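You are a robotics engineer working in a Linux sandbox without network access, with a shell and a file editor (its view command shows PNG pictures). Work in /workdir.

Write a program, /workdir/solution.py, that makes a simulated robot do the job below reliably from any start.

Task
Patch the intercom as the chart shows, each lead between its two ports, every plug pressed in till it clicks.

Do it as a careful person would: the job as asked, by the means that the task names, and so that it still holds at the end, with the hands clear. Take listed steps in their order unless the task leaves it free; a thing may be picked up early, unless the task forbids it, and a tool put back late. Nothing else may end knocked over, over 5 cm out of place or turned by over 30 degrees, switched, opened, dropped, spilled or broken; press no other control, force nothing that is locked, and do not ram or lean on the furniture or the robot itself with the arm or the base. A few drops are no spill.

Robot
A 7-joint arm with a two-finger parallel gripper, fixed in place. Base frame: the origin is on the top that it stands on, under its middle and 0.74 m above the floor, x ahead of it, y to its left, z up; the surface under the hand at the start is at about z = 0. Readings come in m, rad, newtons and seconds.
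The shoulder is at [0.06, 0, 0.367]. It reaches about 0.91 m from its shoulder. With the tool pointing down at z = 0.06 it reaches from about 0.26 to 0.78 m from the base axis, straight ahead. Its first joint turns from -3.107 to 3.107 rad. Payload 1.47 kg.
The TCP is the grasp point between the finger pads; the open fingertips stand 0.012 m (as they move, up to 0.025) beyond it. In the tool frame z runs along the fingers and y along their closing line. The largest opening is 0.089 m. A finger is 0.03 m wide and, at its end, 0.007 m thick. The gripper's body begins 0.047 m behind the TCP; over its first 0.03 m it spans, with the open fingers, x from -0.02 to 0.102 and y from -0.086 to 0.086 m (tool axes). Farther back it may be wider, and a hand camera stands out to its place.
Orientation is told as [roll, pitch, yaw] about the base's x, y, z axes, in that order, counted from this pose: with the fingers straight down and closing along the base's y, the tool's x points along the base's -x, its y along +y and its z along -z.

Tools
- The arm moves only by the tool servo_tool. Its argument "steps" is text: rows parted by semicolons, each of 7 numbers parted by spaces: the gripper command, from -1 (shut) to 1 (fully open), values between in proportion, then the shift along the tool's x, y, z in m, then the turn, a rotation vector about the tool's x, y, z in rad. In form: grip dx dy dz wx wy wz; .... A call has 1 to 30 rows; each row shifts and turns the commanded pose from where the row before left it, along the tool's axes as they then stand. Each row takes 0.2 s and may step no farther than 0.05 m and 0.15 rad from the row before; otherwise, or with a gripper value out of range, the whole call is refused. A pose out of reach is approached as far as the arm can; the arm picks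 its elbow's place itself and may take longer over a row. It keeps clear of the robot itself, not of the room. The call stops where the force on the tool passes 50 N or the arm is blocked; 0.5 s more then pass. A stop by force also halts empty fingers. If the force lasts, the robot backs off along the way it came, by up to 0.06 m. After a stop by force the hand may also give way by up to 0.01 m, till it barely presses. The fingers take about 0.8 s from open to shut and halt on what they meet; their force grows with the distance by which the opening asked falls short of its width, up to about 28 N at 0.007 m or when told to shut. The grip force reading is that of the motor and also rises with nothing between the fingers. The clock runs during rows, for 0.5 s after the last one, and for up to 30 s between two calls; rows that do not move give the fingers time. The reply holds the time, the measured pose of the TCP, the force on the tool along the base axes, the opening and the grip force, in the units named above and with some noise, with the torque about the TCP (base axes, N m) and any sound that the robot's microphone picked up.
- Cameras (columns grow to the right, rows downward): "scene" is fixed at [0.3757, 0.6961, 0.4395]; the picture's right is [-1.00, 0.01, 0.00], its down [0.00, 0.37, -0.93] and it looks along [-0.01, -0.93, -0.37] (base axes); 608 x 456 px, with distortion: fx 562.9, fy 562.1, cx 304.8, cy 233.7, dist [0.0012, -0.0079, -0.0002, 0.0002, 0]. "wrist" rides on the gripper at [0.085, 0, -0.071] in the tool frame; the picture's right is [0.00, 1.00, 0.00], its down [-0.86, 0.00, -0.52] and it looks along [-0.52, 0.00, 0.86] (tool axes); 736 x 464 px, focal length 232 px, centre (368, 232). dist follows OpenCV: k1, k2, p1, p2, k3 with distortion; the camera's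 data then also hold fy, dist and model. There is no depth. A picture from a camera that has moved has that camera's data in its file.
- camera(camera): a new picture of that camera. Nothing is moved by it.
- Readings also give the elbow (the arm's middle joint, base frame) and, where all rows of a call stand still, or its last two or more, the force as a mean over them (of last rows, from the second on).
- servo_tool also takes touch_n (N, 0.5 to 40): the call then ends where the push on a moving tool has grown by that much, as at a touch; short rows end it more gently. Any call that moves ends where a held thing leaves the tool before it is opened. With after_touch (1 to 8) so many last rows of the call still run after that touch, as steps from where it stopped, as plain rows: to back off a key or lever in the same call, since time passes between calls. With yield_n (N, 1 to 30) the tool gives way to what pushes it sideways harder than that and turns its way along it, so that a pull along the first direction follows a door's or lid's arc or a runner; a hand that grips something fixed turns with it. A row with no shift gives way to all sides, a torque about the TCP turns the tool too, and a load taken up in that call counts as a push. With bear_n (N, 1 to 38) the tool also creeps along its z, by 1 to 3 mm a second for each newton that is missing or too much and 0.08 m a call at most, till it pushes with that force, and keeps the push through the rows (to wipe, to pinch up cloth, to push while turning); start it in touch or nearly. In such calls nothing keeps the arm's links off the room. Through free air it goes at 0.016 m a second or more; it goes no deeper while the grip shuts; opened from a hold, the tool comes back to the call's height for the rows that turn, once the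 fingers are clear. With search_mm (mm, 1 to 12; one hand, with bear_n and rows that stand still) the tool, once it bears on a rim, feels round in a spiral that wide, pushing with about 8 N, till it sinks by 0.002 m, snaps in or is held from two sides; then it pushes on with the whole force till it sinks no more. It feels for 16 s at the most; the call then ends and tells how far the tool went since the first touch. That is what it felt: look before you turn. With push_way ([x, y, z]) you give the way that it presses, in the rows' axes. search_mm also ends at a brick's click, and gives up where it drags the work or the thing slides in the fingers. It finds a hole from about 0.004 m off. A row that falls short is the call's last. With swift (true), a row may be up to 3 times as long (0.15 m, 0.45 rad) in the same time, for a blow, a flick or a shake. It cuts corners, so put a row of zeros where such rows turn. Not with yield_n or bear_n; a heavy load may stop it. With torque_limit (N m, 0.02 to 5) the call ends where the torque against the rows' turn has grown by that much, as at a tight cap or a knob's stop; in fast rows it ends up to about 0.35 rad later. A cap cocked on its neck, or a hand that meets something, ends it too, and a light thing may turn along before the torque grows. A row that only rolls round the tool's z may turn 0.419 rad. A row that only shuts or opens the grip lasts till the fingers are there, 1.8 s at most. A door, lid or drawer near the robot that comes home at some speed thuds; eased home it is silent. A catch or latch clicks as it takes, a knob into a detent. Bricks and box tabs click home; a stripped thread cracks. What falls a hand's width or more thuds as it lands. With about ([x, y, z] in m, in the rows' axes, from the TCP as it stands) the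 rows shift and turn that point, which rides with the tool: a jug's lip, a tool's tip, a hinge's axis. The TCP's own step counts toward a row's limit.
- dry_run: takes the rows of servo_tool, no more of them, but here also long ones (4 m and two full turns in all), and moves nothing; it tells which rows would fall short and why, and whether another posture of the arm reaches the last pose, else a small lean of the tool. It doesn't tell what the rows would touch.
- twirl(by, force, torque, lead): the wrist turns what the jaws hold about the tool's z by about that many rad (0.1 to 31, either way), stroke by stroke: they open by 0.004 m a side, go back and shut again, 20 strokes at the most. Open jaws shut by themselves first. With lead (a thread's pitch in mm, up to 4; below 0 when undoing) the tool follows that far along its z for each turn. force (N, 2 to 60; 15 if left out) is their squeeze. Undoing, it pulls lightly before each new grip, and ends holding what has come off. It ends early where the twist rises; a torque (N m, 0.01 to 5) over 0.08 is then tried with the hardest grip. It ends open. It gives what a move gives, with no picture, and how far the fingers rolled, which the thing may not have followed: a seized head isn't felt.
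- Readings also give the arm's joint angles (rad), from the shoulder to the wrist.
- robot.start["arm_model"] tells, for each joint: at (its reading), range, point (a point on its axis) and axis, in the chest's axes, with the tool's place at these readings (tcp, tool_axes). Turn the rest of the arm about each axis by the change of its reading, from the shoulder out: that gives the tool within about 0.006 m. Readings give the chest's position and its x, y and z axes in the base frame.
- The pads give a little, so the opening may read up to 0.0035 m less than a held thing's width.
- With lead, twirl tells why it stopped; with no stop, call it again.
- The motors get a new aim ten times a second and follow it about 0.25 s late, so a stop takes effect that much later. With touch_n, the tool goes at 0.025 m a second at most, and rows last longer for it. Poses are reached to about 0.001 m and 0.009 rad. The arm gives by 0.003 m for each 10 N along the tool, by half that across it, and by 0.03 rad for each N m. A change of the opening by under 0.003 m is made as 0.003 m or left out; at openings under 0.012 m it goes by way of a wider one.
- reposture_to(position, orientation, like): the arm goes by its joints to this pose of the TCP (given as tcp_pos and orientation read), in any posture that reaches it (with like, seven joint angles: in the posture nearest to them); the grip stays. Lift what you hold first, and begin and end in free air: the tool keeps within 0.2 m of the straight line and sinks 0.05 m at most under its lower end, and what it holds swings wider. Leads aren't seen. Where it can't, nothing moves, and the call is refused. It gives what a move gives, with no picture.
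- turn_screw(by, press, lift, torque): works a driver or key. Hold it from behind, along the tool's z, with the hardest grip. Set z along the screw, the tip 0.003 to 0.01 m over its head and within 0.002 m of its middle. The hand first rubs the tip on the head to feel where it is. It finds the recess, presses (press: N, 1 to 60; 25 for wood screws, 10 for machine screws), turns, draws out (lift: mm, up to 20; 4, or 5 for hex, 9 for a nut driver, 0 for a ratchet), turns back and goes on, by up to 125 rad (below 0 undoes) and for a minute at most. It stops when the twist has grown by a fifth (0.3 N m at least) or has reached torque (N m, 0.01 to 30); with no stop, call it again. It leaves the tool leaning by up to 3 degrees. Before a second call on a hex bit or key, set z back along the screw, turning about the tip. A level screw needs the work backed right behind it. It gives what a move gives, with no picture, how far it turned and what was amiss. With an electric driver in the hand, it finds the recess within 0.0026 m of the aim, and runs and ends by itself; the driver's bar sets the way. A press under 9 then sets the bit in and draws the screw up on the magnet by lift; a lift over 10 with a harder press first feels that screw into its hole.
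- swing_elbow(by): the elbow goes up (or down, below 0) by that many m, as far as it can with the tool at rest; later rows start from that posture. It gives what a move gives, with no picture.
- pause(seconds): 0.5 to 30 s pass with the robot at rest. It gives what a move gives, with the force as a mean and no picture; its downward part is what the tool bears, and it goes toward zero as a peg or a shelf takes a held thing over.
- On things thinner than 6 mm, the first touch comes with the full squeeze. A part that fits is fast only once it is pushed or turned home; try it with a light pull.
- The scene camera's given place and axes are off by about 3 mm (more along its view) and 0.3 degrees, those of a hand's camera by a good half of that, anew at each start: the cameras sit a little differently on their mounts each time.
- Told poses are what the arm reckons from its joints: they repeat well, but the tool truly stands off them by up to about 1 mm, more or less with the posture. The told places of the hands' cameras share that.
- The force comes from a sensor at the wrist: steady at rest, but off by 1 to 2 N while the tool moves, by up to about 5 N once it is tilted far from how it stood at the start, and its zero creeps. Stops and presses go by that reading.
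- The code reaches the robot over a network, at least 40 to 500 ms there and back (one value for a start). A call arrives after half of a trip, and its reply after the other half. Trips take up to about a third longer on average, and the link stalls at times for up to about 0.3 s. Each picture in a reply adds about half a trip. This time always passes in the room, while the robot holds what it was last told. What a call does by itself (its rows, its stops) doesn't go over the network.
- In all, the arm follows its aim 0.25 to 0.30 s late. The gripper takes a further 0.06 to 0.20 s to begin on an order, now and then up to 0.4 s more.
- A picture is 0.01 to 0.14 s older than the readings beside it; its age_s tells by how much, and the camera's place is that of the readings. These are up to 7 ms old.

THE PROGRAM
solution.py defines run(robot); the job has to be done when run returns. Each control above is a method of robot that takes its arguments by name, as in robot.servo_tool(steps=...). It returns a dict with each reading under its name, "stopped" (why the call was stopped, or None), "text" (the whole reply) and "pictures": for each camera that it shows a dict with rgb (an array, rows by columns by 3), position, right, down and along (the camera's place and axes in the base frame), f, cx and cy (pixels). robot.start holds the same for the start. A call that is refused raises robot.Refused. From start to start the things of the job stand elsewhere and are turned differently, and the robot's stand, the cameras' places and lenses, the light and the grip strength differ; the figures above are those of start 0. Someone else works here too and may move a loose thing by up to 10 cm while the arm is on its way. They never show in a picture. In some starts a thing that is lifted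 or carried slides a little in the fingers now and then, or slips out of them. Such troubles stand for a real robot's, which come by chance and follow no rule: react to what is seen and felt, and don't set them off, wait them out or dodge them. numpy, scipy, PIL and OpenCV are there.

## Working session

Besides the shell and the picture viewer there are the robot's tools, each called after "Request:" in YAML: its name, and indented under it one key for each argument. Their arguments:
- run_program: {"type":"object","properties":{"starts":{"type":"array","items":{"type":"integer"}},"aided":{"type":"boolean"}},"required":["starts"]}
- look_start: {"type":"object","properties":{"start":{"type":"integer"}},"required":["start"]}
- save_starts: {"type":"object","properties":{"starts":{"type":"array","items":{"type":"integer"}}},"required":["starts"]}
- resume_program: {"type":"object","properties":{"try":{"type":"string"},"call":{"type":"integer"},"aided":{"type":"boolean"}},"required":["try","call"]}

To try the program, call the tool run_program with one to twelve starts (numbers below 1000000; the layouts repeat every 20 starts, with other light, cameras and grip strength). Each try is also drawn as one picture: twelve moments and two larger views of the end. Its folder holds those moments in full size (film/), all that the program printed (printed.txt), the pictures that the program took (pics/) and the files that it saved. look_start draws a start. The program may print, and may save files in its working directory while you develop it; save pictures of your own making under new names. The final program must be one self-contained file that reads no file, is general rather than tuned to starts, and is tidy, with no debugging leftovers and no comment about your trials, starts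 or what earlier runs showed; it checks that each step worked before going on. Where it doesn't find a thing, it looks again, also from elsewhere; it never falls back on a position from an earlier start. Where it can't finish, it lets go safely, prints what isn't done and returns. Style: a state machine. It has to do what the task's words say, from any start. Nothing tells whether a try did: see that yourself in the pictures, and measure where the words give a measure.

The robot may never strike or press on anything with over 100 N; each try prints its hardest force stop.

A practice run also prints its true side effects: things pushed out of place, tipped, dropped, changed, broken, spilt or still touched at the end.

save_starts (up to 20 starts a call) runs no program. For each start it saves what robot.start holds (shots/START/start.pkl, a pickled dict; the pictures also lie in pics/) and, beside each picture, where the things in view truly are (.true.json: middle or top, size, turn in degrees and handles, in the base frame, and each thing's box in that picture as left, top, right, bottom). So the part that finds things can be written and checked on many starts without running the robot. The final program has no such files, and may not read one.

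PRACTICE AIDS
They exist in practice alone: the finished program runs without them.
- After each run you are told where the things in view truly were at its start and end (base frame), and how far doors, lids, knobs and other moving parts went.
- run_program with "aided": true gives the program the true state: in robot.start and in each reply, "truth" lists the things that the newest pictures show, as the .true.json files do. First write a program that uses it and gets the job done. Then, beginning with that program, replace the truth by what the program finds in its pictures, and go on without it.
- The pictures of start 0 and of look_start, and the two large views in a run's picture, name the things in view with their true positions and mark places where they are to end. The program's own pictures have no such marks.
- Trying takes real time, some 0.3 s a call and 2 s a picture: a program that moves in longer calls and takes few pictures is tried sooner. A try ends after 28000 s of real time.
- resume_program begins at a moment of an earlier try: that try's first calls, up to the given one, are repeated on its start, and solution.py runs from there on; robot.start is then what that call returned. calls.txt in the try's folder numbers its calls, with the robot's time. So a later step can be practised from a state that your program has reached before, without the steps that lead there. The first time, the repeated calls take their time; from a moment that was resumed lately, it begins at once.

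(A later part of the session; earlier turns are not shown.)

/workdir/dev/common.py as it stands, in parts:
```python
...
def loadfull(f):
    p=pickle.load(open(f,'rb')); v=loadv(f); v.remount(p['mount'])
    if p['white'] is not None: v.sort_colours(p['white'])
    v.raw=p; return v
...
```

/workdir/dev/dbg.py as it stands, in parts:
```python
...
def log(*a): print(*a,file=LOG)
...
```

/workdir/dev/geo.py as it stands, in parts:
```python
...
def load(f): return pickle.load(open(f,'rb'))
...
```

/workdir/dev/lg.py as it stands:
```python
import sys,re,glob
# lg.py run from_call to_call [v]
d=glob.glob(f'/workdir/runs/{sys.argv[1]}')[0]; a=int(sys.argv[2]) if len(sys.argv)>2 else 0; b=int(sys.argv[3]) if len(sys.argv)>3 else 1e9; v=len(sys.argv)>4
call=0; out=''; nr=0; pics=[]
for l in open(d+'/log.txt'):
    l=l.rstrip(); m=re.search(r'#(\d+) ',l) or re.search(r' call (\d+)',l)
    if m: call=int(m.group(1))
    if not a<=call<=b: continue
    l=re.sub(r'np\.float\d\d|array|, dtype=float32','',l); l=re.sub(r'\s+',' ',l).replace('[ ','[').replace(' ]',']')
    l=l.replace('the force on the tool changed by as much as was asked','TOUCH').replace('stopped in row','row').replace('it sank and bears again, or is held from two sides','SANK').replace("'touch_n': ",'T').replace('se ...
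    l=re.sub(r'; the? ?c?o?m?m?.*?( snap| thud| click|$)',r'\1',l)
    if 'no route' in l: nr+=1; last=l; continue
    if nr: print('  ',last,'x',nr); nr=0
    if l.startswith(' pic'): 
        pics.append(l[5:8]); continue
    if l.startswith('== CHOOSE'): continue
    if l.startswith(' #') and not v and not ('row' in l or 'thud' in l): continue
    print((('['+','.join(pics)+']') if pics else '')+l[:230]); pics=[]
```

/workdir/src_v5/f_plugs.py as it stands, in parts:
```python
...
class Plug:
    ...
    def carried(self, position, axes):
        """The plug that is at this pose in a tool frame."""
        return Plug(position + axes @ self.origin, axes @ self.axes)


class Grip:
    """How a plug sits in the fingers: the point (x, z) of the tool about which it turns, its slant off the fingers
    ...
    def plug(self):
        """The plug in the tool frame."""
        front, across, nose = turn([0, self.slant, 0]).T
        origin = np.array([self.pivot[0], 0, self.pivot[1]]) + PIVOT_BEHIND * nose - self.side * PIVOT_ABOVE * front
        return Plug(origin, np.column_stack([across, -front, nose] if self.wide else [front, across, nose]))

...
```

```bash
cd /workdir/dev; cat > s_l.py <<'E'
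from common import *
# true pose of the held plug at the first feel_lid picture of each attempt vs estimate (from state file)
import re
for d in sorted(glob.glob('/workdir/runs/'+sys.argv[1]+'*')):
    T=open(d+'/log.txt').read(); out=[]
    for m in re.finditer(r'== BRING[^=]*== FEEL_LID (\w+) \S+ \S+ call (\d+)[^=]*?pic (\d+)',T):
        st=pickle.load(open(f'{d}/state_{int(m[2]):04d}.st','rb')); g=Grip(*st['grip']); v=loadfull(glob.glob(f'{d}/{m[3]}_*.pkl')[0]); pl=g.plug().carried(v.tcp,v.tool)
        C=[]
        for t in v.truth:
            if t['name']==m[1]+' plug': C.append((np.linalg.norm(np.array(t['centre'])-pl.block.middle),t))
        if not C: continue
        t=min(C,key=lambda c:c[0])[1]; e=(np.array(t['centre'])-pl.block.middle)@v.tool*1000
        out.append(f"{m[2]} {m[1][0]} e[{e[0]:.1f} {e[1]:.1f} {e[2]:.1f}] tilt {np.radians(t['tilt']):.2f}")
    print(d[-8:],' | '.join(out))
E
python3 s_l.py 031; python3 s_l.py 025; python3 lg.py 031_start6 222 252 v | sed 's/ J [-0-9. ]*//; s/ t[0-9]* / /' | cut -c1-150 | tail -26; python3 - <<'E'
import pickle,glob
for r in ('025_start4','025_start1','025_start9','025_start17','031_start0','031_start10','031_start11','031_start6'):
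    print(r,[pickle.load(open(f,'rb'))['read']['finger_force'] for f in sorted(glob.glob(f'/workdir/runs/{r}/*feel_lid*'))[:3]])
E
```

```text
1_start0 55 b e[1.5 0.2 3.8] tilt 0.07 | 117 b e[-4.0 -0.1 4.0] tilt 0.14 | 196 g e[-1.2 0.1 -1.2] tilt 0.03 | 257 g e[-0.9 0.8 3.5] tilt 0.03 | 333 r e[-1.0 -0.6 -0.8] tilt 0.03 | 396 r e[3.0 -0.3 -0.5] tilt 0.10 | 458 y e[-0.6 0.7 3.4] tilt 0.03 | 524 y e[-0.6 -0.8 3.5] tilt 0.05 | 601 o e[1.7 -0.5 3.7] tilt 0.09 | 662 o e[-1.1 -0.7 3.1] tilt 0.10
_start10 50 y e[-1.2 -0.4 -0.5] tilt 0.00 | 101 y e[0.1 -0.4 1.8] tilt 0.00 | 176 r e[-1.2 0.1 -2.1] tilt 0.07 | 230 r e[1.1 -0.1 3.3] tilt 0.09 | 287 o e[1.5 0.1 4.7] tilt 0.03 | 353 o e[0.9 -0.2 4.6] tilt 0.00 | 425 b e[-0.8 0.2 3.3] tilt 0.26 | 459 b e[1.3 -0.1 4.6] tilt 0.07 | 693 b e[-2.5 -0.5 4.2] tilt 0.12 | 781 g e[0.4 -0.0 0.7] tilt 0.00 | 898 g e[-1.0 -0.2 1.9] tilt 0.09
_start11 51 y e[-0.2 -0.0 1.0] tilt 0.02 | 168 y e[-1.6 0.5 3.9] tilt 0.12 | 310 r e[1.9 -0.2 4.1] tilt 0.02 | 368 r e[3.1 -0.4 4.2] tilt 0.03 | 425 o e[-1.7 -0.2 -0.4] tilt 0.03 | 518 o e[-1.6 0.1 2.5] tilt 0.07 | 591 b e[0.3 -0.2 4.6] tilt 0.00 | 657 b e[-1.5 -0.2 2.1] tilt 0.02 | 727 g e[0.0 0.1 3.5] tilt 0.02 | 788 g e[-0.3 0.0 1.7] tilt 0.03
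1_start6 55 b e[-0.8 0.3 -1.5] tilt 0.03 | 139 b e[-1.2 -0.1 3.3] tilt 0.03 | 199 g e[-1.6 -0.3 -0.2] tilt 0.03 | 255 g e[5.8 -0.4 5.3] tilt 0.30 | 352 g e[1.0 -0.3 5.5] tilt 0.09 | 420 y e[-1.2 -0.6 4.0] tilt 0.05 | 480 y e[-1.6 -0.0 3.4] tilt 0.02 | 555 r e[0.1 0.0 3.7] tilt 0.02 | 618 r e[-4.3 0.1 4.5] tilt 0.26 | 717 r e[-0.2 -0.1 1.2] tilt 0.03 | 785 o e[1.0 -0.5 3.8] tilt 0.03
5_start1 60 b e[7.1 -0.1 -2.5] tilt 0.19 | 199 b e[4.6 -0.5 -0.3] tilt 0.21 | 260 b e[-2.6 0.2 1.1] tilt 0.07 | 318 g e[0.5 -0.5 -2.9] tilt 0.03 | 375 g e[0.8 -0.2 2.4] tilt 0.05 | 436 r e[-0.1 0.4 2.9] tilt 0.05 | 605 r e[-2.0 -0.1 -0.0] tilt 0.10 | 671 y e[-0.9 0.0 3.8] tilt 0.02 | 735 y e[-1.1 0.2 2.6] tilt 0.10
_start17 54 b e[-2.1 -0.2 1.2] tilt 0.03 | 152 b e[-0.8 0.2 3.2] tilt 0.10 | 216 g e[-2.4 -0.3 -0.7] tilt 0.05 | 284 g e[-0.3 0.4 0.1] tilt 0.02 | 350 b e[0.4 -0.5 1.7] tilt 0.03 | 508 g e[-2.0 -0.2 3.8] tilt 0.14 | 573 g e[1.1 0.6 0.6] tilt 0.02 | 630 y e[1.2 0.3 4.1] tilt 0.05 | 697 y e[-2.7 -0.1 -0.2] tilt 0.09 | 750 r e[-0.3 -0.4 0.2] tilt 0.02 | 810 r e[0.6 0.3 2.0] tilt 0.05 | 892 o e[2.9 -0.0 0.0] tilt 0.10
5_start4 60 y e[-2.3 -0.4 -0.1] tilt 0.00 | 121 y e[1.4 0.2 2.4] tilt 0.05 | 176 r e[0.3 0.0 0.5] tilt 0.03 | 237 r e[2.0 0.5 0.3] tilt 0.17 | 310 o e[-0.3 -0.6 4.0] tilt 0.05 | 380 o e[-0.3 0.1 1.6] tilt 0.03 | 451 b e[-0.7 1.3 2.3] tilt 0.07 | 518 b e[-2.0 0.8 3.6] tilt 0.10 | 632 o e[-3.7 1.0 2.3] tilt 0.17 | 731 o e[-1.6 0.9 5.6] tilt 0.03
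5_start9 55 y e[-1.6 0.2 -0.7] tilt 0.03 | 111 y e[0.5 -0.8 1.4] tilt 0.09 | 206 r e[-1.7 -0.7 1.1] tilt 0.07 | 268 r e[1.5 -0.4 0.6] tilt 0.10 | 340 o e[3.4 0.2 3.9] tilt 0.03 | 433 o e[-0.9 -0.2 2.9] tilt 0.05 | 492 g e[-0.9 0.4 -0.8] tilt 0.05 | 547 g e[-3.8 0.6 1.1] tilt 0.16 | 606 b e[1.3 -0.1 3.1] tilt 0.05 | 696 b e[0.4 -0.5 1.8] tilt 0.02
 #232 n1 [0.474 0.138 0.041] F [-0.2 0. -0.9] w 0.0213
 #233 n3 {T5} [0.475 0.138 0.056] F [-0.2 0.1 -0.8] w 0.0213
== STAND_UP green (1, 3) call 233 494 real 1004
 #234 n27 {T5} [0.509 0.129 0.131] F [-0.6 0. -0.8] w 0.0213
 #235 n28 {T5} [0.482 0.095 0.15] F [-0.6 0.2 -1.1] w 0.0213
 #236 repost n1 [0.481 0.095 0.152] F [-0.4 0.2 -0.9] w 0.0213
 #237 n16 {T5} [0.427 0.07 0.163] F [-0.3 0.2 -0.9] w 0.0213
 #238 n2 {T5} [0.427 0.07 0.102] F [-0.4 0.3 -0.8] w 0.0213
 #239 n3 [0.427 0.07 0.103] F [-0.4 0.3 -0.8] w 0.0213
 #240 n7 {T4} [0.427 0.071 0.072] F [-0.1 0.1 -0.7] w 0.0213
 #241 n11 {T2.5} [0.427 0.08 0.072] F [-0.3 -0.6 -0.9] w 0.0213row 7: TOUCH
 #242 n3 [0.427 0.08 0.072] F [-0.3 -0.5 -1.1] w 0.0213
 #243 n1 [0.427 0.08 0.072] F [0. -2.8 -0.8] w 0.0213
 #244 n3 [0.427 0.08 0.072] F [-0.1 -2.9 -0.8] w 0.0213
 wall [0.427 0.115 0.045] grip [-6.1 17.3] -1.06 goal -0.04
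 #245 n2 [0.427 0.08 0.072] F [0.2 -8.6 -1.6] w 0.0213
 #246 n2 [0.427 0.081 0.073] F [-1.1 -14.8 0.6] w 0.0213
 #247 n5 [0.427 0.091 0.085] F [0.2 -4.7 -1.5] w 0.0207
 #248 n4 [0.427 0.1 0.094] F [-0.2 -2.4 -1.] w 0.0163
 #249 n2 [0.426 0.102 0.095] F [-0.9 -8.7 -0.5] w 0.016
 #250 n2 [0.427 0.105 0.096] F [-1. -10.1 1.9] w 0.016
 #251 n1 [0.427 0.106 0.096] F [-0.7 -9.6 1.7] w 0.016
 turned -0.06
 #252 n5 [0.427 0.098 0.116] F [-0.3 0. -1.1] w 0.016
== STAND_UP green (1, 3) call 252 539 real 1113
== BRING green (1, 3) call 252 539 real 1113
025_start4 [28.2, 27.9, 28.2]
025_start1 [28.2, 27.5, 27.3]
025_start9 [24.4, 23.4, 23.5]
025_start17 [26.0, 25.4, 25.5]
031_start0 [27.8, 27.2, 27.9]
031_start10 [27.4, 28.0, 27.7]
031_start11 [28.2, 27.8, 28.2]
031_start6 [25.6, 26.0, 26.2]
```

```bash
cd /workdir && ls && wc -l src/*.py && cat src/h_moves.py
```

```text
dev
pics
runs
shots
solution.py
src
src_v1
src_v2
src_v3
src_v4
src_v5
start0
   124 src/a_geometry.py
   188 src/b_hand.py
    79 src/c_view.py
   218 src/d_site.py
   190 src/e_room.py
   291 src/f_plugs.py
   245 src/g_plans.py
   125 src/h_moves.py
   557 src/i_job.py
  2017 total
# ---------------------------------------------------------------------------------- moving and looking

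SNAG_FORCE = 5
TUG_FORCE = 3
TAUT_HEIGHT = 0.225


class Pilot:
    """Takes the hand about the site and takes pictures there."""

    def __init__(self, robot):
        self.arm = Arm(robot)
        self.site = Site(self.arm.chain)
        self.mount, self.white = np.zeros(6), None
        self.views = collections.deque(maxlen=8)

    def picture(self):
        view = self.arm.picture()
        view.remount(self.mount)
        if self.white is not None:
            view.sort_colours(self.white)
            if self.arm.grip > -1:
                self.views.append(view)
        return view

    def straighten(self, cloud):
        """Brings the elbow back on top, where it has wandered and the hand has room to sway."""
        arm, site = self.arm, self.site
        good, angles = site.reachable(*stacked([arm.aim]), 0.01)
        if good[0] and 0.35 < np.abs(angles[0] - arm.angles).max() < 4 and site.swing_is_clear([arm.angles, angles[0]], cloud, None):
            arm.reposture(arm.aim, angles[0])

    def has_room(self, pose, opening, height):
        """Whether the empty hand fits at a pose and from there straight up to a height."""
        poses = stacked(at_height(pose, level) for level in np.linspace(pose[0][2], max(height, pose[0][2]), 4))
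        return self.site.clearance(*poses, hand_cloud(opening)).min() > 0 and self.site.reachable(*poses, -0.05)[0].all()

    def spread(self, height):
        """Sets the jaws as wide as there is room for on the way up to a height; cables then slide off the pads' ledges."""
        arm = self.arm
        arm.set_jaws(next((opening for opening in (FULL_OPENING, 0.07, 0.05) if self.has_room(arm.aim, opening, height)), LOOKING_OPENING))

    def shrug(self, origin, side, size, height):
        """Slackens a cable that hangs on one side of the hand, dips that side and draws back from under it."""
        arm = self.arm
        for scale, slack in grid((size, 0.6 * size, 0), (0.03, 0.015)):
            low = at_height(arm.aim, arm.position[2] - slack)
            pose = at_height(origin, low[0][2])[0] - 0.06 * scale * side, turn(0.45 * scale * np.cross(UP, side)) @ origin[1]
            if self.has_room(low, LOOKING_OPENING, 0) and self.has_room(pose, LOOKING_OPENING, height):
                arm.jaws(LOOKING_OPENING)
                arm.follow([low])
                arm.follow([pose], step=0.005, touch_n=TUG_FORCE)
                self.spread(height)
                arm.follow([arm.aim])
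                return

    def climb(self, height):
        """Takes the empty hand up to a height, feeling for a cable that has caught on it and shrugging that off; true if it got there."""
        arm, shrugs = self.arm, 0
        origin, idle, idle_torque = arm.aim, arm.force, arm.torque
        for _ in range(24):
            before = arm.position[2]
            there = height - arm.aim[0][2] < 0.003 or arm.follow([at_height(arm.aim, height)], step=0.005, touch_n=TUG_FORCE)
            if not there and not arm.felt_something():
                break
            pulled = (idle - arm.force)[2] > 1.2 and (idle - arm.rest())[2] > 1.5
            if pulled or not there and arm.position[2] - before < 0.008:
                side = heading(bearing(np.cross(arm.torque - idle_torque, UP)) + 2.4 * max(shrugs - 2, 0))
                self.shrug(origin, side, min(shrugs, 1), height)
                shrugs += 1
            elif there:
                return True
        return False

    def travel(self, goal):
        """Takes the empty hand up out of the cables and by the joints to a pose; true if it got there."""
        arm = self.arm
        levels = self.site.levels(arm.aim, hand_cloud(LOOKING_OPENING), LOOPS)
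        if len(levels) and levels[0] > arm.aim[0][2]:
            self.climb(levels[0] + 0.01)
        if abs(arm.opening - LOOKING_OPENING) > 0.005 and self.site.boxes:
            arm.jaws(LOOKING_OPENING)
        plan = self.site.swing(arm.angles, goal, LOOPS) or self.site.swing(arm.angles, goal, CABLES)
        if plan is None or not arm.swing(*plan):
            return False
        return np.linalg.norm(arm.aim[0] - goal[0]) < 0.004 or arm.follow([goal], step=0.02)

    def carry(self, way, goal, cloud):
        """Takes what is held slowly along a way and down to a pose; true if it got there."""
        arm = self.arm
        for first in range(0, len(way), 14):
            if not arm.follow(way[first:first + 14], touch_n=SNAG_FORCE):
                return False
            self.straighten(cloud)
        return arm.follow([goal], touch_n=SNAG_FORCE)

    def retreat(self, way):
        """Goes back to the beginning of a way from where the hand has stopped on it."""
        arm = self.arm
        here = np.argmin([np.linalg.norm(position - arm.position) + 0.1 * np.linalg.norm(turn_between(axes, arm.axes)) for position, axes in way])
        arm.follow(way[:max(here, 1)][::-1], touch_n=2 * SNAG_FORCE)

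    def look(self, target, distance, half_size, **wishes):
        """A picture of a target from the best place that the hand gets to, or None."""
        for goal in itertools.islice(self.site.viewpoints(target, distance, half_size, self.arm.aim, **wishes), 12):
            if self.travel(goal):
                return self.picture()
        return None

    def look_round(self, target, count, earlier=(), half_size=0.035, distance=0.22):
        """Pictures of a target from different sides."""
        views = []
        for _ in range(count):
            view = self.look(target, distance, half_size, earlier=[view.position for view in [*earlier, *views]])
            views += [view] * (view is not None)
        return views

    def overview(self, bearings):
        """Pictures of the table from high up all round the robot."""
        arm = self.arm
        for angle in np.radians(sorted(bearings, reverse=bool(arm.position[1] > 0))):
            if self.travel((arm.chain.foot + 0.40 * heading(angle) + 0.36 * UP, pointing_down(angle, -0.35))):
                yield self.picture()
```

```bash
cd /workdir && cat src/i_job.py
```

```text
# ------------------------------------------------------------------------------------------- the job

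HOVER = 0.03
SUNK = 0.0055
UNPLUGGING_FORCE = 16


class State(enum.Enum):
    FIND_BOXES = enum.auto()
    MEASURE_BOXES = enum.auto()
    READ_CHART = enum.auto()
    CHOOSE = enum.auto()
    FIND_PLUG = enum.auto()
    FIND_CABLE = enum.auto()
    UNPLUG = enum.auto()
    GRASP = enum.auto()
    MOVE_LEAD = enum.auto()
    STAND_UP = enum.auto()
    BRING = enum.auto()
    FEEL_LID = enum.auto()
    SWEEP = enum.auto()
    PRESS = enum.auto()
    SHOVE = enum.auto()
    RELEASE = enum.auto()
    PUT_DOWN = enum.auto()
    INSPECT = enum.auto()
    DONE = enum.auto()


class Job(Pilot):
    """The state machine: each state is the method of its name, and returns the next state."""

    PATIENCE = 20

    def __init__(self, robot):
        super().__init__(robot)
        self.visits = collections.Counter()
        self.survey = []
        self.wiring = {}
        self.one_way = set()
        self.last_seen = {}
        self.attempts = collections.Counter()
        self.tried = collections.defaultdict(list)
        self.laid = collections.defaultdict(list)
        self.snags = collections.Counter()
        self.unplugged = collections.Counter()
        self.pops_looked_into = 0
        self.colour = self.port = self.taken = self.grip = self.load = None
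        self.plugs, self.plug_views, self.grasps = [], [], []
        self.seating_axes = self.sweep_way = self.lid_view = None
        self.touched = []
        self.rounds = collections.Counter()
        self.mishaps = collections.Counter()

    def work(self):
        state = State.FIND_BOXES
        while state is not State.DONE:
            self.visits[state] += 1
            self.rounds[state] += 1
            state = getattr(self, state.name.lower())()

    def open_ports(self):
        return {key: colour for key, colour in self.wiring.items() if key not in self.site.seated}

    def port_point(self, key=None):
        box, index = key or self.port
        return self.site.boxes[box].ports[index]

    def other_end(self):
        """The port in which the present lead's other plug is home, if it is."""
        return next((key for key, colour in self.site.seated.items() if colour == self.colour), None)

    def anchor(self):
        return None if self.other_end() is None else self.port_point(self.other_end())

    def holding(self):
        return self.arm.opening > 0.0115

    # ---- getting to know the site

    def find_boxes(self):
        rings = ((-66, -22, 22, 66), (-88, -44, 0, 44, 88), (-55, -11, 33, 77))
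        if self.visits[State.FIND_BOXES] > len(rings):
            return State.DONE
        self.survey += self.overview(rings[self.visits[State.FIND_BOXES] - 1])
        boxes = find_boxes(self.survey) if self.survey else None
        if boxes is None:
            return State.FIND_BOXES
        lid = boxes[0].point(grid([0.012, 0.02], np.linspace(-0.12, 0.12, 20), [0.015]))
        self.white = np.median(np.vstack([view.sample(view.rgb, lid[None])[0][view.pick(view.clear, lid) > 0] for view in self.survey]), 0)
        for view in self.survey:
            view.sort_colours(self.white)
        chart = find_chart(self.survey, boxes[1])
        if chart is None:
            return State.FIND_BOXES
        self.site.boxes, self.site.chart = boxes, chart
        self.arm.jaws(LOOKING_OPENING)
        return State.MEASURE_BOXES

    def measure_boxes(self):
        site, side = self.site, np.sign(self.arm.position[1]) or 1
        middle, facing = site.between_boxes() + 0.04 * UP, site.boxes[0].pose[2]
        views = [self.look(middle, 0.23, 0.09, yaw=facing + side * angle, toward=UP) for angle in (1.57, 0, -1.57, -2.9)]
        views = [view for view in views if view is not None]
        result = survey_boxes(views, site.boxes) if len(views) > 1 else None
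        self.survey += views
        if result is None:
            return State.FIND_BOXES
        site.boxes, self.mount = result
        for view in self.survey:
            view.remount(self.mount)
        return State.READ_CHART

    def read_chart(self):
        site, visit = self.site, self.visits[State.READ_CHART]
        if visit > 1:
            left = (0.03, 0.15, -0.09, 0.03)[visit % 4]
            target = placed(site.chart[None], [on_chart(left, 0.11)])[0, 0]
            view = self.look(target, 0.3, 0.1, yaw=site.chart[2] + (2.6, -2.6, 1.57, -1.57)[visit % 4],
                             toward=unit(UP - 0.7 * heading(site.chart[2])))
            self.survey += [view] * (view is not None)
        chart = find_chart(self.survey, site.boxes[1])
        wiring = None if chart is None else read_chart(self.survey, chart, site.boxes)
        if wiring is None:
            return State.READ_CHART if visit < 9 else State.DONE
        site.chart = chart
        self.wiring = {(box, port): colour for colour, ports in wiring.items() for box, port in enumerate(ports)}
        self.one_way = {key for key in self.wiring if not seatings(site, key, Grip((0.006, GRIP_DEPTH), 0, False, 1))}
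        for colour in wiring:
            self.last_seen[colour] = plug_spots(self.survey, colour, site)[:1]
        self.views.extend(self.survey[:4])
        self.survey = []
        return State.CHOOSE

    # ---- getting hold of a plug

    def choose(self):
        """Takes the port to fill next.

        A begun lead is finished first. Those on the robot's side of the boxes, where its hand has least room, come
        before the others, and on each side the nearest. A lead begins at an awkward port if it has one, else at the nearer one."""
        site = self.site
        left = {key: colour for key, colour in self.open_ports().items() if self.attempts[colour] < self.PATIENCE}
        if not left or self.arm.pops > self.pops_looked_into:
            return State.INSPECT
        middle, row = site.between_boxes(), site.boxes[0].axes[:, 1]
        aside = {colour: next(((spot - middle) @ row for spot in self.last_seen[colour]), 0.6) for colour in left.values()}

        def lead_cost(colour):
            far_side = aside[colour] * ((site.chain.foot - middle) @ row) < 0
            return abs(aside[colour]) + far_side + 4 * (self.attempts[colour] // 10) - 3 * (colour in site.seated.values())

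        def port_cost(key):
            way = (self.last_seen[self.colour] or [middle])[0] - self.port_point(key)
            return abs(way @ row) + 0.3 * np.linalg.norm(way) - (key in self.one_way)

        self.colour = min(aside, key=lead_cost)
        self.port = min((key for key in left if left[key] == self.colour), key=port_cost)
        self.attempts[self.colour] += 1
        for record in (self.rounds, self.mishaps, self.touched):
            record.clear()
        stuck = self.attempts[self.colour] % 7 == 0 and self.other_end() is not None and self.unplugged[self.colour] < 2
        return State.UNPLUG if stuck else State.FIND_PLUG

    def likely_spots(self):
        """Places where the lead's loose plugs may be, from ever wider looks."""
        site, colour, anchor = self.site, self.colour, self.anchor()
        middle, row = site.between_boxes(), site.boxes[0].axes[:, 1]
        for spot in self.last_seen[colour]:
            view = self.look(spot, 0.3, 0.08)
            yield from sorted(plug_spots([view], colour, site)[:3] if view else [], key=lambda seen: np.linalg.norm(seen - spot))
        for target in (middle + 0.2 * row, middle, middle - 0.2 * row) if anchor is not None else ():
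            view = self.look(target, 0.33, 0.12)
            yield from plug_spots([view], colour, site)[:2] if view else []
        for view in self.overview((-80, -40, 0, 40, 80)):
            yield from plug_spots([view], colour, site)[:2]

    def locate_plugs(self):
        """The lead's loose plugs at the first likely spot that has any, and the views taken there."""
        site, colour, anchor = self.site, self.colour, self.anchor()
        visited = []
        for spot in self.likely_spots():
            if all(np.linalg.norm(spot - earlier) > 0.04 for earlier in visited) and (anchor is None or np.linalg.norm(spot - anchor) < 0.45):
                visited.append(spot)
                views = [self.views[-1]]
                for count in (2, 1, 1):
                    views += self.look_round(spot, count, views)
                    for first in range(max(len(views) - 1, 1)):
                        plugs = find_plugs(views[first:], colour, site, spot)
                        if plugs:
                            self.last_seen[colour] = [plugs[0].middle]
                            return plugs, views[first:]
                    if not any(np.linalg.norm(other - spot) < 0.08 for other in plug_spots(views[-3:], colour, site)):
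                        break
        self.last_seen[colour] = visited[:1]
        return [], []

    def find_plug(self):
        """Finds a loose plug of the lead, and decides whether it can be taken as it lies."""
        site, colour = self.site, self.colour
        plugs, self.plug_views = self.locate_plugs()
        if not plugs:
            return State.CHOOSE
        found = clutter(self.plug_views, site, plugs, plugs[0].middle, 0.1, 0.1)
        self.plugs = [plug for plug in plugs if np.linalg.norm(plug.tip - self.port_point() + 0.007 * UP) < 0.009] or plugs
        self.grasps = [option for plug in self.plugs
                       for option in self.rated(plug, plug_grasps(site, self.port, plug, *split(found, colour, plug)))]
        return State.GRASP if any(cost < DETOUR_COST + 0.5 for cost, _ in self.grasps) else State.FIND_CABLE

    def find_cable(self):
        """Traces the cable of a plug that is hard to get at, for places to draw it out by."""
        site, colour = self.site, self.colour
        middle = (self.plugs[0].middle - 0.07 * self.plugs[0].nose) * [1, 1, 0] + 0.045 * UP
        views = self.plug_views[-3:] + self.look_round(middle, 4, half_size=0.1, distance=0.25)
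        found = clutter(views, site, self.plugs, middle, 0.15, 0.19)
        for plug in self.plugs:
            self.grasps += self.rated(plug, cable_grasps(site, colour, plug, *split(found, colour, plug)))
        return State.GRASP if self.grasps else State.CHOOSE

    def unplug(self):
        """Pulls out the first plug of a lead whose second one cannot be got at, to draw the lead clear and begin anew."""
        site, key, nothing = self.site, self.other_end(), np.zeros((0, 3))
        self.unplugged[self.colour] += 1
        self.last_seen[self.colour], plug = [self.port_point(key)], seated_plug(site, key)
        del site.seated[key]
        self.grasps = list(self.rated(plug, plug_grasps(site, key, plug, nothing, nothing)))
        return State.GRASP if self.grasps else State.FIND_PLUG

    def rated(self, plug, options):
        """Grasps for a plug, the dearer for each one at the same spot that has come to nothing."""
        for cost, grasp in options:
            grasp.plug = plug
            yield cost + 1.3 * sum(np.linalg.norm(grasp.spot - earlier) < 0.012 for earlier in self.tried[self.colour]), grasp

    def still_there(self, plug):
        view = self.picture()
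        across = np.linalg.svd(unit(plug.middle - view.position)[None])[2][1:]
        shift = shift_seen([view], self.colour, plug, self.site, across)
        return shift is not None and np.linalg.norm(shift) < 0.004

    def grasp(self):
        """Shuts the fingers by the first of the planned grasps that the hand gets to, and tells by their opening what they hold."""
        arm, options = self.arm, sorted(self.grasps, key=lambda option: option[0])[:12]
        grasp = next((grasp for cost, grasp in options if cost < options[0][0] + 1 and self.travel(grasp.hover)), None)
        self.tried[self.colour].append((grasp or options[0][1]).spot)
        if grasp is None or grasp.grip is not None and not self.still_there(grasp.plug):
            return State.CHOOSE
        arm.set_jaws(grasp.opening)
        arm.follow([grasp.near, (grasp.pose[0] - grasp.deeper * UP, grasp.pose[1])], step=0.004, touch_n=5)
        short, self.taken = (grasp.pose[0] - arm.position) @ arm.axes, grasp
        if np.linalg.norm(short) < 0.007:
            calm = arm.jaws(0)
            if grasp.grip is not None and calm and self.holding() and arm.opening < 0.0225:
                self.grip = grasp.grip.moved(short)
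                self.load = self.grip.plug()
                lifted = self.lift(UNPLUGGING_FORCE if grasp.plug.nose[2] < -0.9 else SNAG_FORCE)
                if not lifted or self.rounds[State.UNPLUG] or self.grip.pivot[1] > SHALLOWEST_GRIP:
                    return State.MOVE_LEAD
                return State.STAND_UP
            if grasp.grip is None and 0.001 < arm.opening < 0.0225:
                side = np.copysign(1, grasp.toward @ arm.axes[:, 0])
                self.load = Grip((0, GRIP_DEPTH - 0.003), side * np.pi / 2, True, side).plug()
                self.lift(SNAG_FORCE)
                return State.MOVE_LEAD
            arm.jaws(grasp.opening)
        arm.follow([(arm.aim[0] - 0.004 * arm.axes[:, 2], arm.aim[1])])
        arm.follow([grasp.near, grasp.hover], touch_n=SNAG_FORCE)
        arm.jaws(LOOKING_OPENING)
        return State.CHOOSE

    def lift(self, tug):
        """Raises what has just been grasped a little, with a force of up to `tug`; true if it came."""
        self.arm.shift(0.003 * UP)
        return self.arm.shift(0.015 * UP, step=0.005, touch_n=tug)

    def move_lead(self):
        """Takes a plug that cannot be stood up as it is held, or its cable, to open table."""
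        self.lay(self.load, self.taken.trailing, whole_lead=self.rounds[State.UNPLUG] > 0)
        return State.FIND_PLUG if self.rounds[State.MOVE_LEAD] + self.rounds[State.UNPLUG] < 2 else State.CHOOSE

    # ---- with something in the fingers

    def way_to(self, goals, cloud, trailing=0.0):
        """The number of the first goal to which what is held can be carried, and the way; higher after a snag."""
        arm, anchor = self.arm, self.anchor()
        tether = None if anchor is None else (anchor + 0.04 * UP, CABLE_LENGTH + 0.01 - 1.1 * trailing)
        extra_height = 0.7 * trailing + 0.04 * (self.snags[self.colour] % 3)
        for above in (CABLES,) if anchor is None else (CABLES, None):
            for index, goal in enumerate(goals):
                way = self.site.carriage(arm.aim, goal, cloud, arm.angles[6], tether, extra_height, above)
                if way is not None:
                    return index, way
        return None, None

    def carry_to(self, goals):
        """Takes the held plug to one of the goals, going back and trying anew where its lead catches; that goal's number or None."""
        cloud = cloud_with(self.grip.plug())
        for _ in range(2):
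            index, way = self.way_to(goals, cloud)
            if way is None or self.carry(way, goals[index], cloud):
                return index
            if not self.holding():
                break
            self.snags[self.colour] += 1
            self.retreat(way)
        return None

    def lay(self, held, trailing=0.0, whole_lead=False):
        """Lays down what the fingers hold, given as a plug in the tool frame, and lets go of it.

        A pinched cable's plug is `trailing` far off. A whole lead is lifted clear and taken well away from the boxes."""
        arm, site, anchor, cloud = self.arm, self.site, self.anchor(), cloud_with(held)
        now, slack = held.carried(arm.position, arm.axes), CABLE_LENGTH - 0.035 - trailing
        if anchor is not None:
            cable = anchor, slack, slack + 0.01
        else:
            cable = (site.between_boxes(), 0.36, 1) if whole_lead else (now.middle - 0.12 * now.nose, 0.16, 1)
        places = resting_places(site, self.views, now, trailing, self.port_point(), *cable, self.laid[self.colour])
        goals = laying_poses(site, held, trailing, places)
        index, way = self.way_to(goals, cloud, 0.25 if whole_lead else trailing)
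        if way is not None and not self.carry(way, goals[index], cloud):
            self.snags[self.colour] += 1
        if arm.opening > 0.001:
            drops = np.arange(0.002, 0.4, 0.002)
            free = site.clearance(*stacked((arm.aim[0] - drop * UP, arm.aim[1]) for drop in drops), cloud) > -0.001
            arm.shift(-0.002 * np.argmin(free) * UP, step=0.004, touch_n=3)
        now = held.carried(arm.position, arm.axes)
        self.last_seen[self.colour] = [now.middle + 0.8 * trailing * now.nose]
        self.laid[self.colour] += self.last_seen[self.colour]
        self.let_go()

    def let_go(self):
        """Opens the fingers and rises till no cable can still hang on the hand unfelt."""
        arm = self.arm
        arm.jaws(max(arm.opening + 0.008, 0.022))
        self.climb(arm.aim[0][2] + 0.035)
        self.spread(TAUT_HEIGHT)
        self.climb(TAUT_HEIGHT)

    def stand_up(self):
        """Turns the plug upright in the fingers by pushing its nose against a wall of a box."""
        arm, site, grip = self.arm, self.site, self.grip
        by_faces = arm.opening < 0.017
        grip.wide = arm.opening > 0.015 if by_faces else grip.wide
        slants = [slant for slant, _ in seatings(site, self.port, grip)]
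        if not slants or not self.holding():
            return State.PUT_DOWN
        if min(abs(grip.slant - slant) for slant in slants) < 0.08 and abs(grip.slant) < abs(slants[0]) + 0.15:
            return State.BRING if by_faces else State.PUT_DOWN
        if self.rounds[State.STAND_UP] > 4:
            return State.PUT_DOWN
        goal = min(slants, key=lambda slant: abs(slant) + 0.1 * abs(slant - grip.slant))
        places = list(itertools.islice(pivots(site, self.views, grip, goal, arm.aim, self.port, self.anchor(), self.touched), 5))
        index = self.carry_to([(position + 0.03 * UP, axes) for position, axes in (place.pose(grip, -0.01) for place in places)])
        if index is None or not self.holding():
            return State.PUT_DOWN
        place, idle = places[index], arm.rest()
        self.touched.append(place.spot)
        if self.touch_wall(place, idle):
            self.turn_on_wall(place, goal, idle)
        away, axes = arm.position - 0.008 * place.inward, arm.aim[1]
        arm.follow([(away, axes), (away, axes), (away + 0.02 * UP, axes)], step=0.01)
        return State.STAND_UP

    def touch_wall(self, place, idle):
        """Brings the nose lightly to the wall and corrects the grip by where that is felt; true if it is about as expected."""
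        arm, grip = self.arm, self.grip
        if not arm.follow([place.pose(grip, -0.009)], step=0.005, touch_n=4):
            return False
        arm.follow([place.pose(grip, 0.012)], step=0.002, touch_n=2.5)
        for _ in range(4):
            if (idle - arm.rest()) @ place.inward > 1.5:
                early = -place.beyond(grip, arm.position, arm.axes)
                if abs(early) > 0.004 * self.rounds[State.STAND_UP]:
                    break
                sideways = abs((arm.axes @ grip.plug().nose) @ place.inward)
                self.grip = grip.moved(np.interp(sideways, (0.6, 0.9), (0.6, 1)) * early * place.inward @ arm.axes)
                self.grip = self.grip.at(place.slant_felt(self.grip, arm.position, arm.axes))
                return True
            arm.shift(0.0015 * place.inward)
        return False

    def turn_on_wall(self, place, goal, idle):
        """Loads the nose against the wall, then leads the hand round it; the arm's give is carried along."""
        arm, first = self.arm, place.side * (self.grip.slant - goal)
        load = np.interp(abs((arm.axes @ self.grip.plug().nose) @ place.inward), (0.7, 0.9), (8, 15))
        for _ in range(20):
            left, push = place.side * (self.grip.slant - goal), (idle - arm.force) @ place.inward
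            if left < 0.025 or push > 30:
                break
            give = (arm.aim[0] - arm.position) @ place.inward
            if push < load and left > first - 0.06:
                arm.follow([place.pose(self.grip, give + min(0.004, 0.025 * left))], step=0.003)
            else:
                arm.follow([place.pose(self.grip.at(goal + place.side * max(left - 0.25, 0.25 * left - 0.01)), give)], step=0.003)
            self.grip = self.grip.at(place.slant_felt(self.grip, arm.position, arm.axes))
            if left - 0.01 < place.side * (self.grip.slant - goal) < 0.06:
                break

    def tip_at(self, point, axes=None):
        """The tool's pose at which the held plug's tip is at a point."""
        axes = self.seating_axes if axes is None else axes
        return point - axes @ self.grip.plug().tip, axes

    def bring(self):
        """Carries the upright plug to just over its port."""
        arm, grip = self.arm, self.grip
        options = []
        for slant, yaw in seatings(self.site, self.port, grip, grip.slant + np.array([0, 0.04, -0.04, 0.08, -0.08])):
            pose = self.tip_at(self.port_point() + HOVER * UP, pointing_down(yaw, slant))
            options.append((8 * abs(slant - grip.slant) + 0.1 * abs(arm.chain.roll(*pose) - arm.angles[6]), pose))
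        goals = [pose for _, pose in sorted(options, key=lambda option: option[0])[:4]]
        index = self.carry_to(goals) if self.rounds[State.BRING] <= 3 else None
        if index is None:
            return State.PUT_DOWN
        self.seating_axes = goals[index][1]
        return State.FEEL_LID

    def room_along(self, way, reach):
        """Whether the hand has room with the plug's tip on the lid, that far along a way from the port."""
        return self.site.clearance(*stacked([self.tip_at(self.port_point() + reach * way)]), hand_cloud(0.016))[0] > -0.002

    def feel_lid(self):
        """Sets the plug on the lid beside the port, where no cable shows, and so learns how it sits in the fingers."""
        arm, site, port = self.arm, self.site, self.port_point()
        hover = self.tip_at(port + HOVER * UP)
        arm.follow([at_height(arm.aim, hover[0][2]), hover], step=0.01)
        if not self.holding() or self.rounds[State.FEEL_LID] > 12 or self.rounds[State.PRESS] > 4 or self.mishaps["missed"] > 2:
            return State.PUT_DOWN
        view = self.lid_view = self.picture()
        held = self.grip.plug().carried(arm.position, arm.axes).block
        view.blank(view.coloured, Block(held.middle, held.axes, held.half + 0.004))
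        if self.mishaps["crowded"]:
            view.coloured -= np.minimum(view.coloured, view.colour[self.colour])
        ways = np.array([heading(site.boxes[self.port[0]].pose[2] + angle) for angle in np.arange(8) * np.pi / 4])
        costs = [0.3 * sum(np.linalg.norm(port - 0.016 * way - spot) < 0.014 for spot in self.touched[-3:])
                 + 9 * (not self.room_along(way, -0.016)) + 0.2 * (not self.room_along(way, 0.02)) for way in ways]
        self.sweep_way = ways[np.argmin(busy([view], site, port - 0.016 * ways, 0.018) + costs)]
        start = port - 0.016 * self.sweep_way
        self.touched.append(start)
        if arm.follow([self.tip_at(start + HOVER * UP), self.tip_at(start + 0.012 * UP)], step=0.005, touch_n=4):
            arm.follow([self.tip_at(start - 0.014 * UP)], step=0.002, touch_n=3)
        slide = (arm.position + arm.axes @ self.grip.plug().tip - port)[2]
        self.grip = self.grip.slid(slide)
        if slide > 0.003:
            return State.FEEL_LID
        if self.grip.pivot[1] < DEEPEST_GRIP:
            return State.PUT_DOWN
        if self.mishaps["missed"]:
            seen = fit_held(view, self.colour, [self.grip.at(self.grip.slant + change) for change in np.arange(-0.6, 0.61, 0.02)])
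            if seen is not None and abs(seen.slant - self.grip.slant) > 0.14:
                self.grip = seen
                return State.STAND_UP
        return State.SWEEP

    def sweep(self):
        """Slides the plug over the lid to its port; where a cable lies near, it first pushes that well away."""
        arm, port, way = self.arm, self.port_point(), self.sweep_way
        crowded = busy([self.lid_view], self.site, port[None], 0.014)[0] > 0
        reach = next((reach for reach in (0.028, 0.02, 0.012) if self.room_along(way, reach)), 0)
        arm.follow([self.tip_at(port - 0.016 * way + 0.0002 * UP)] * 2)
        if crowded or self.mishaps["jammed"]:
            arm.follow([self.tip_at(port + reach * way + 0.0002 * UP)], step=0.004, touch_n=4)
            self.mishaps["crowded"] += crowded
            if crowded and self.mishaps["crowded"] < 3:
                return State.FEEL_LID
        return State.PRESS if arm.follow([self.tip_at(port + 0.0002 * UP)], step=0.004, touch_n=4) else State.FEEL_LID

    def press(self):
        """Sinks the nose into the port and pushes till it clicks, giving way to side forces and to the moment of a tilt."""
        arm, mouth, throat = self.arm, self.tip_at(self.port_point()), self.port_point() - 0.003 * UP
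        idle, idle_torque, clicks = arm.rest(), arm.torque, arm.clicks
        arm.follow([at_height(mouth, mouth[0][2] - 0.016)], step=0.002, touch_n=7)
        if mouth[0][2] - arm.position[2] < SUNK:
            arm.bear_down(12, search_mm=4)
        if arm.clicks == clicks and (mouth[0][2] - arm.position[2] < SUNK or not self.holding()):
            self.mishaps["missed"] += 1
            return State.FEEL_LID
        for step in range(24):
            (position, axes), force = arm.aim, arm.force - idle
            if arm.clicks > clicks or mouth[0][2] - arm.position[2] > 0.0155 or force[2] > 34:
                break
            moment = (arm.torque - idle_torque - np.cross(throat - arm.position, force)) @ axes
            swing = turn(axes @ np.clip(moment * [0.05, 0.5, 0.05], -0.04, 0.04))
            swung = throat + swing @ (position - throat), swing @ axes
            if self.site.clearance(*stacked([swung]), hand_cloud(0.016))[0] > -0.005 and np.linalg.norm(turn_between(mouth[1], swung[1])) < 0.33:
                position, axes = swung
            down = 0.0018 if np.linalg.norm(force[:2]) < 4.5 and (force[2] < 23 or step > 12) else 0.0003
            arm.follow([(position + np.clip(0.0006 * force, -0.002, 0.002) * [1, 1, 0] - down * UP, axes)] * 4)
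        if arm.clicks > clicks:
            return State.RELEASE
        self.mishaps["jammed"] += 1
        return State.SHOVE if self.mishaps["jammed"] % 2 == 0 else State.FEEL_LID

    def shove(self):
        """Lets go of a plug that stands in its port but slips in the fingers, and pushes it home by its shoulders."""
        arm, port, axes = self.arm, self.port_point(), self.seating_axes
        clicks, tips = arm.clicks, axes @ [self.grip.pivot[0], 0, FINGER_REACH]
        arm.follow([(arm.position, arm.aim[1])] * 2)
        arm.jaws(0.024)
        arm.follow([(port + 0.04 * UP - tips, axes)], step=0.005)
        arm.jaws(0.009)
        arm.follow([(port + 0.012 * UP - tips, axes)], step=0.001, touch_n=34)
        if arm.clicks > clicks:
            return State.RELEASE
        arm.follow([(port + 0.04 * UP - tips, axes)], step=0.005)
        arm.jaws(0.026)
        self.grip = self.grip.moved((GRIP_DEPTH - self.grip.pivot[1]) * UP)
        arm.follow([self.tip_at(port - 0.008 * UP)], step=0.004, touch_n=5)
        arm.jaws(0)
        return State.FEEL_LID

    def release(self):
        """Lets go of the plug that has clicked, and reckons where the lead's other end has been dragged."""
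        arm, colour, port = self.arm, self.colour, self.port_point()
        self.site.seated[self.port] = colour
        for record in (self.attempts, self.tried, self.laid, self.snags):
            record.pop(colour, None)
        self.last_seen[colour] = [(port + (spot - port) * min(1, 0.26 / np.linalg.norm(spot - port))) * [1, 1, 0]
                                  for spot in self.last_seen[colour]]
        arm.follow([(arm.position, arm.aim[1])] * 2)
        self.let_go()
        return State.CHOOSE

    def put_down(self):
        if self.holding():
            self.lay(self.grip.plug())
        else:
            self.last_seen[self.colour] = [self.arm.position * [1, 1, 0]]
            self.let_go()
        return State.CHOOSE

    # ---- checking the work

    def inspect(self):
        """Looks whether all the plugs that have clicked are still home."""
        site = self.site
        self.pops_looked_into = self.arm.pops
        views = self.look_round(site.between_boxes() + 0.06 * UP, 4, half_size=0.07)
        for key, colour in list(site.seated.items()):
            rise = shift_seen(views, colour, seated_plug(site, key), site, UP[None]) if views else [0]
            if rise is None or rise[0] > 0.0035:
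                del site.seated[key]
                self.last_seen[colour] = [self.port_point(key)]
        if self.visits[State.INSPECT] < 12 and any(self.attempts[colour] < self.PATIENCE for colour in self.open_ports().values()):
            return State.CHOOSE
        self.climb(0.28)
        return State.DONE


def run(robot):
    job = Job(robot)
    job.work()
    for (box, port), colour in job.open_ports().items():
        print(f"Not done: the {colour} lead is not in port {port + 1} (from the left) of the {job.site.boxes[box].name} box.")
    if not job.wiring:
        print("Not done: the boxes or the chart could not be made out, so nothing was patched.")
```

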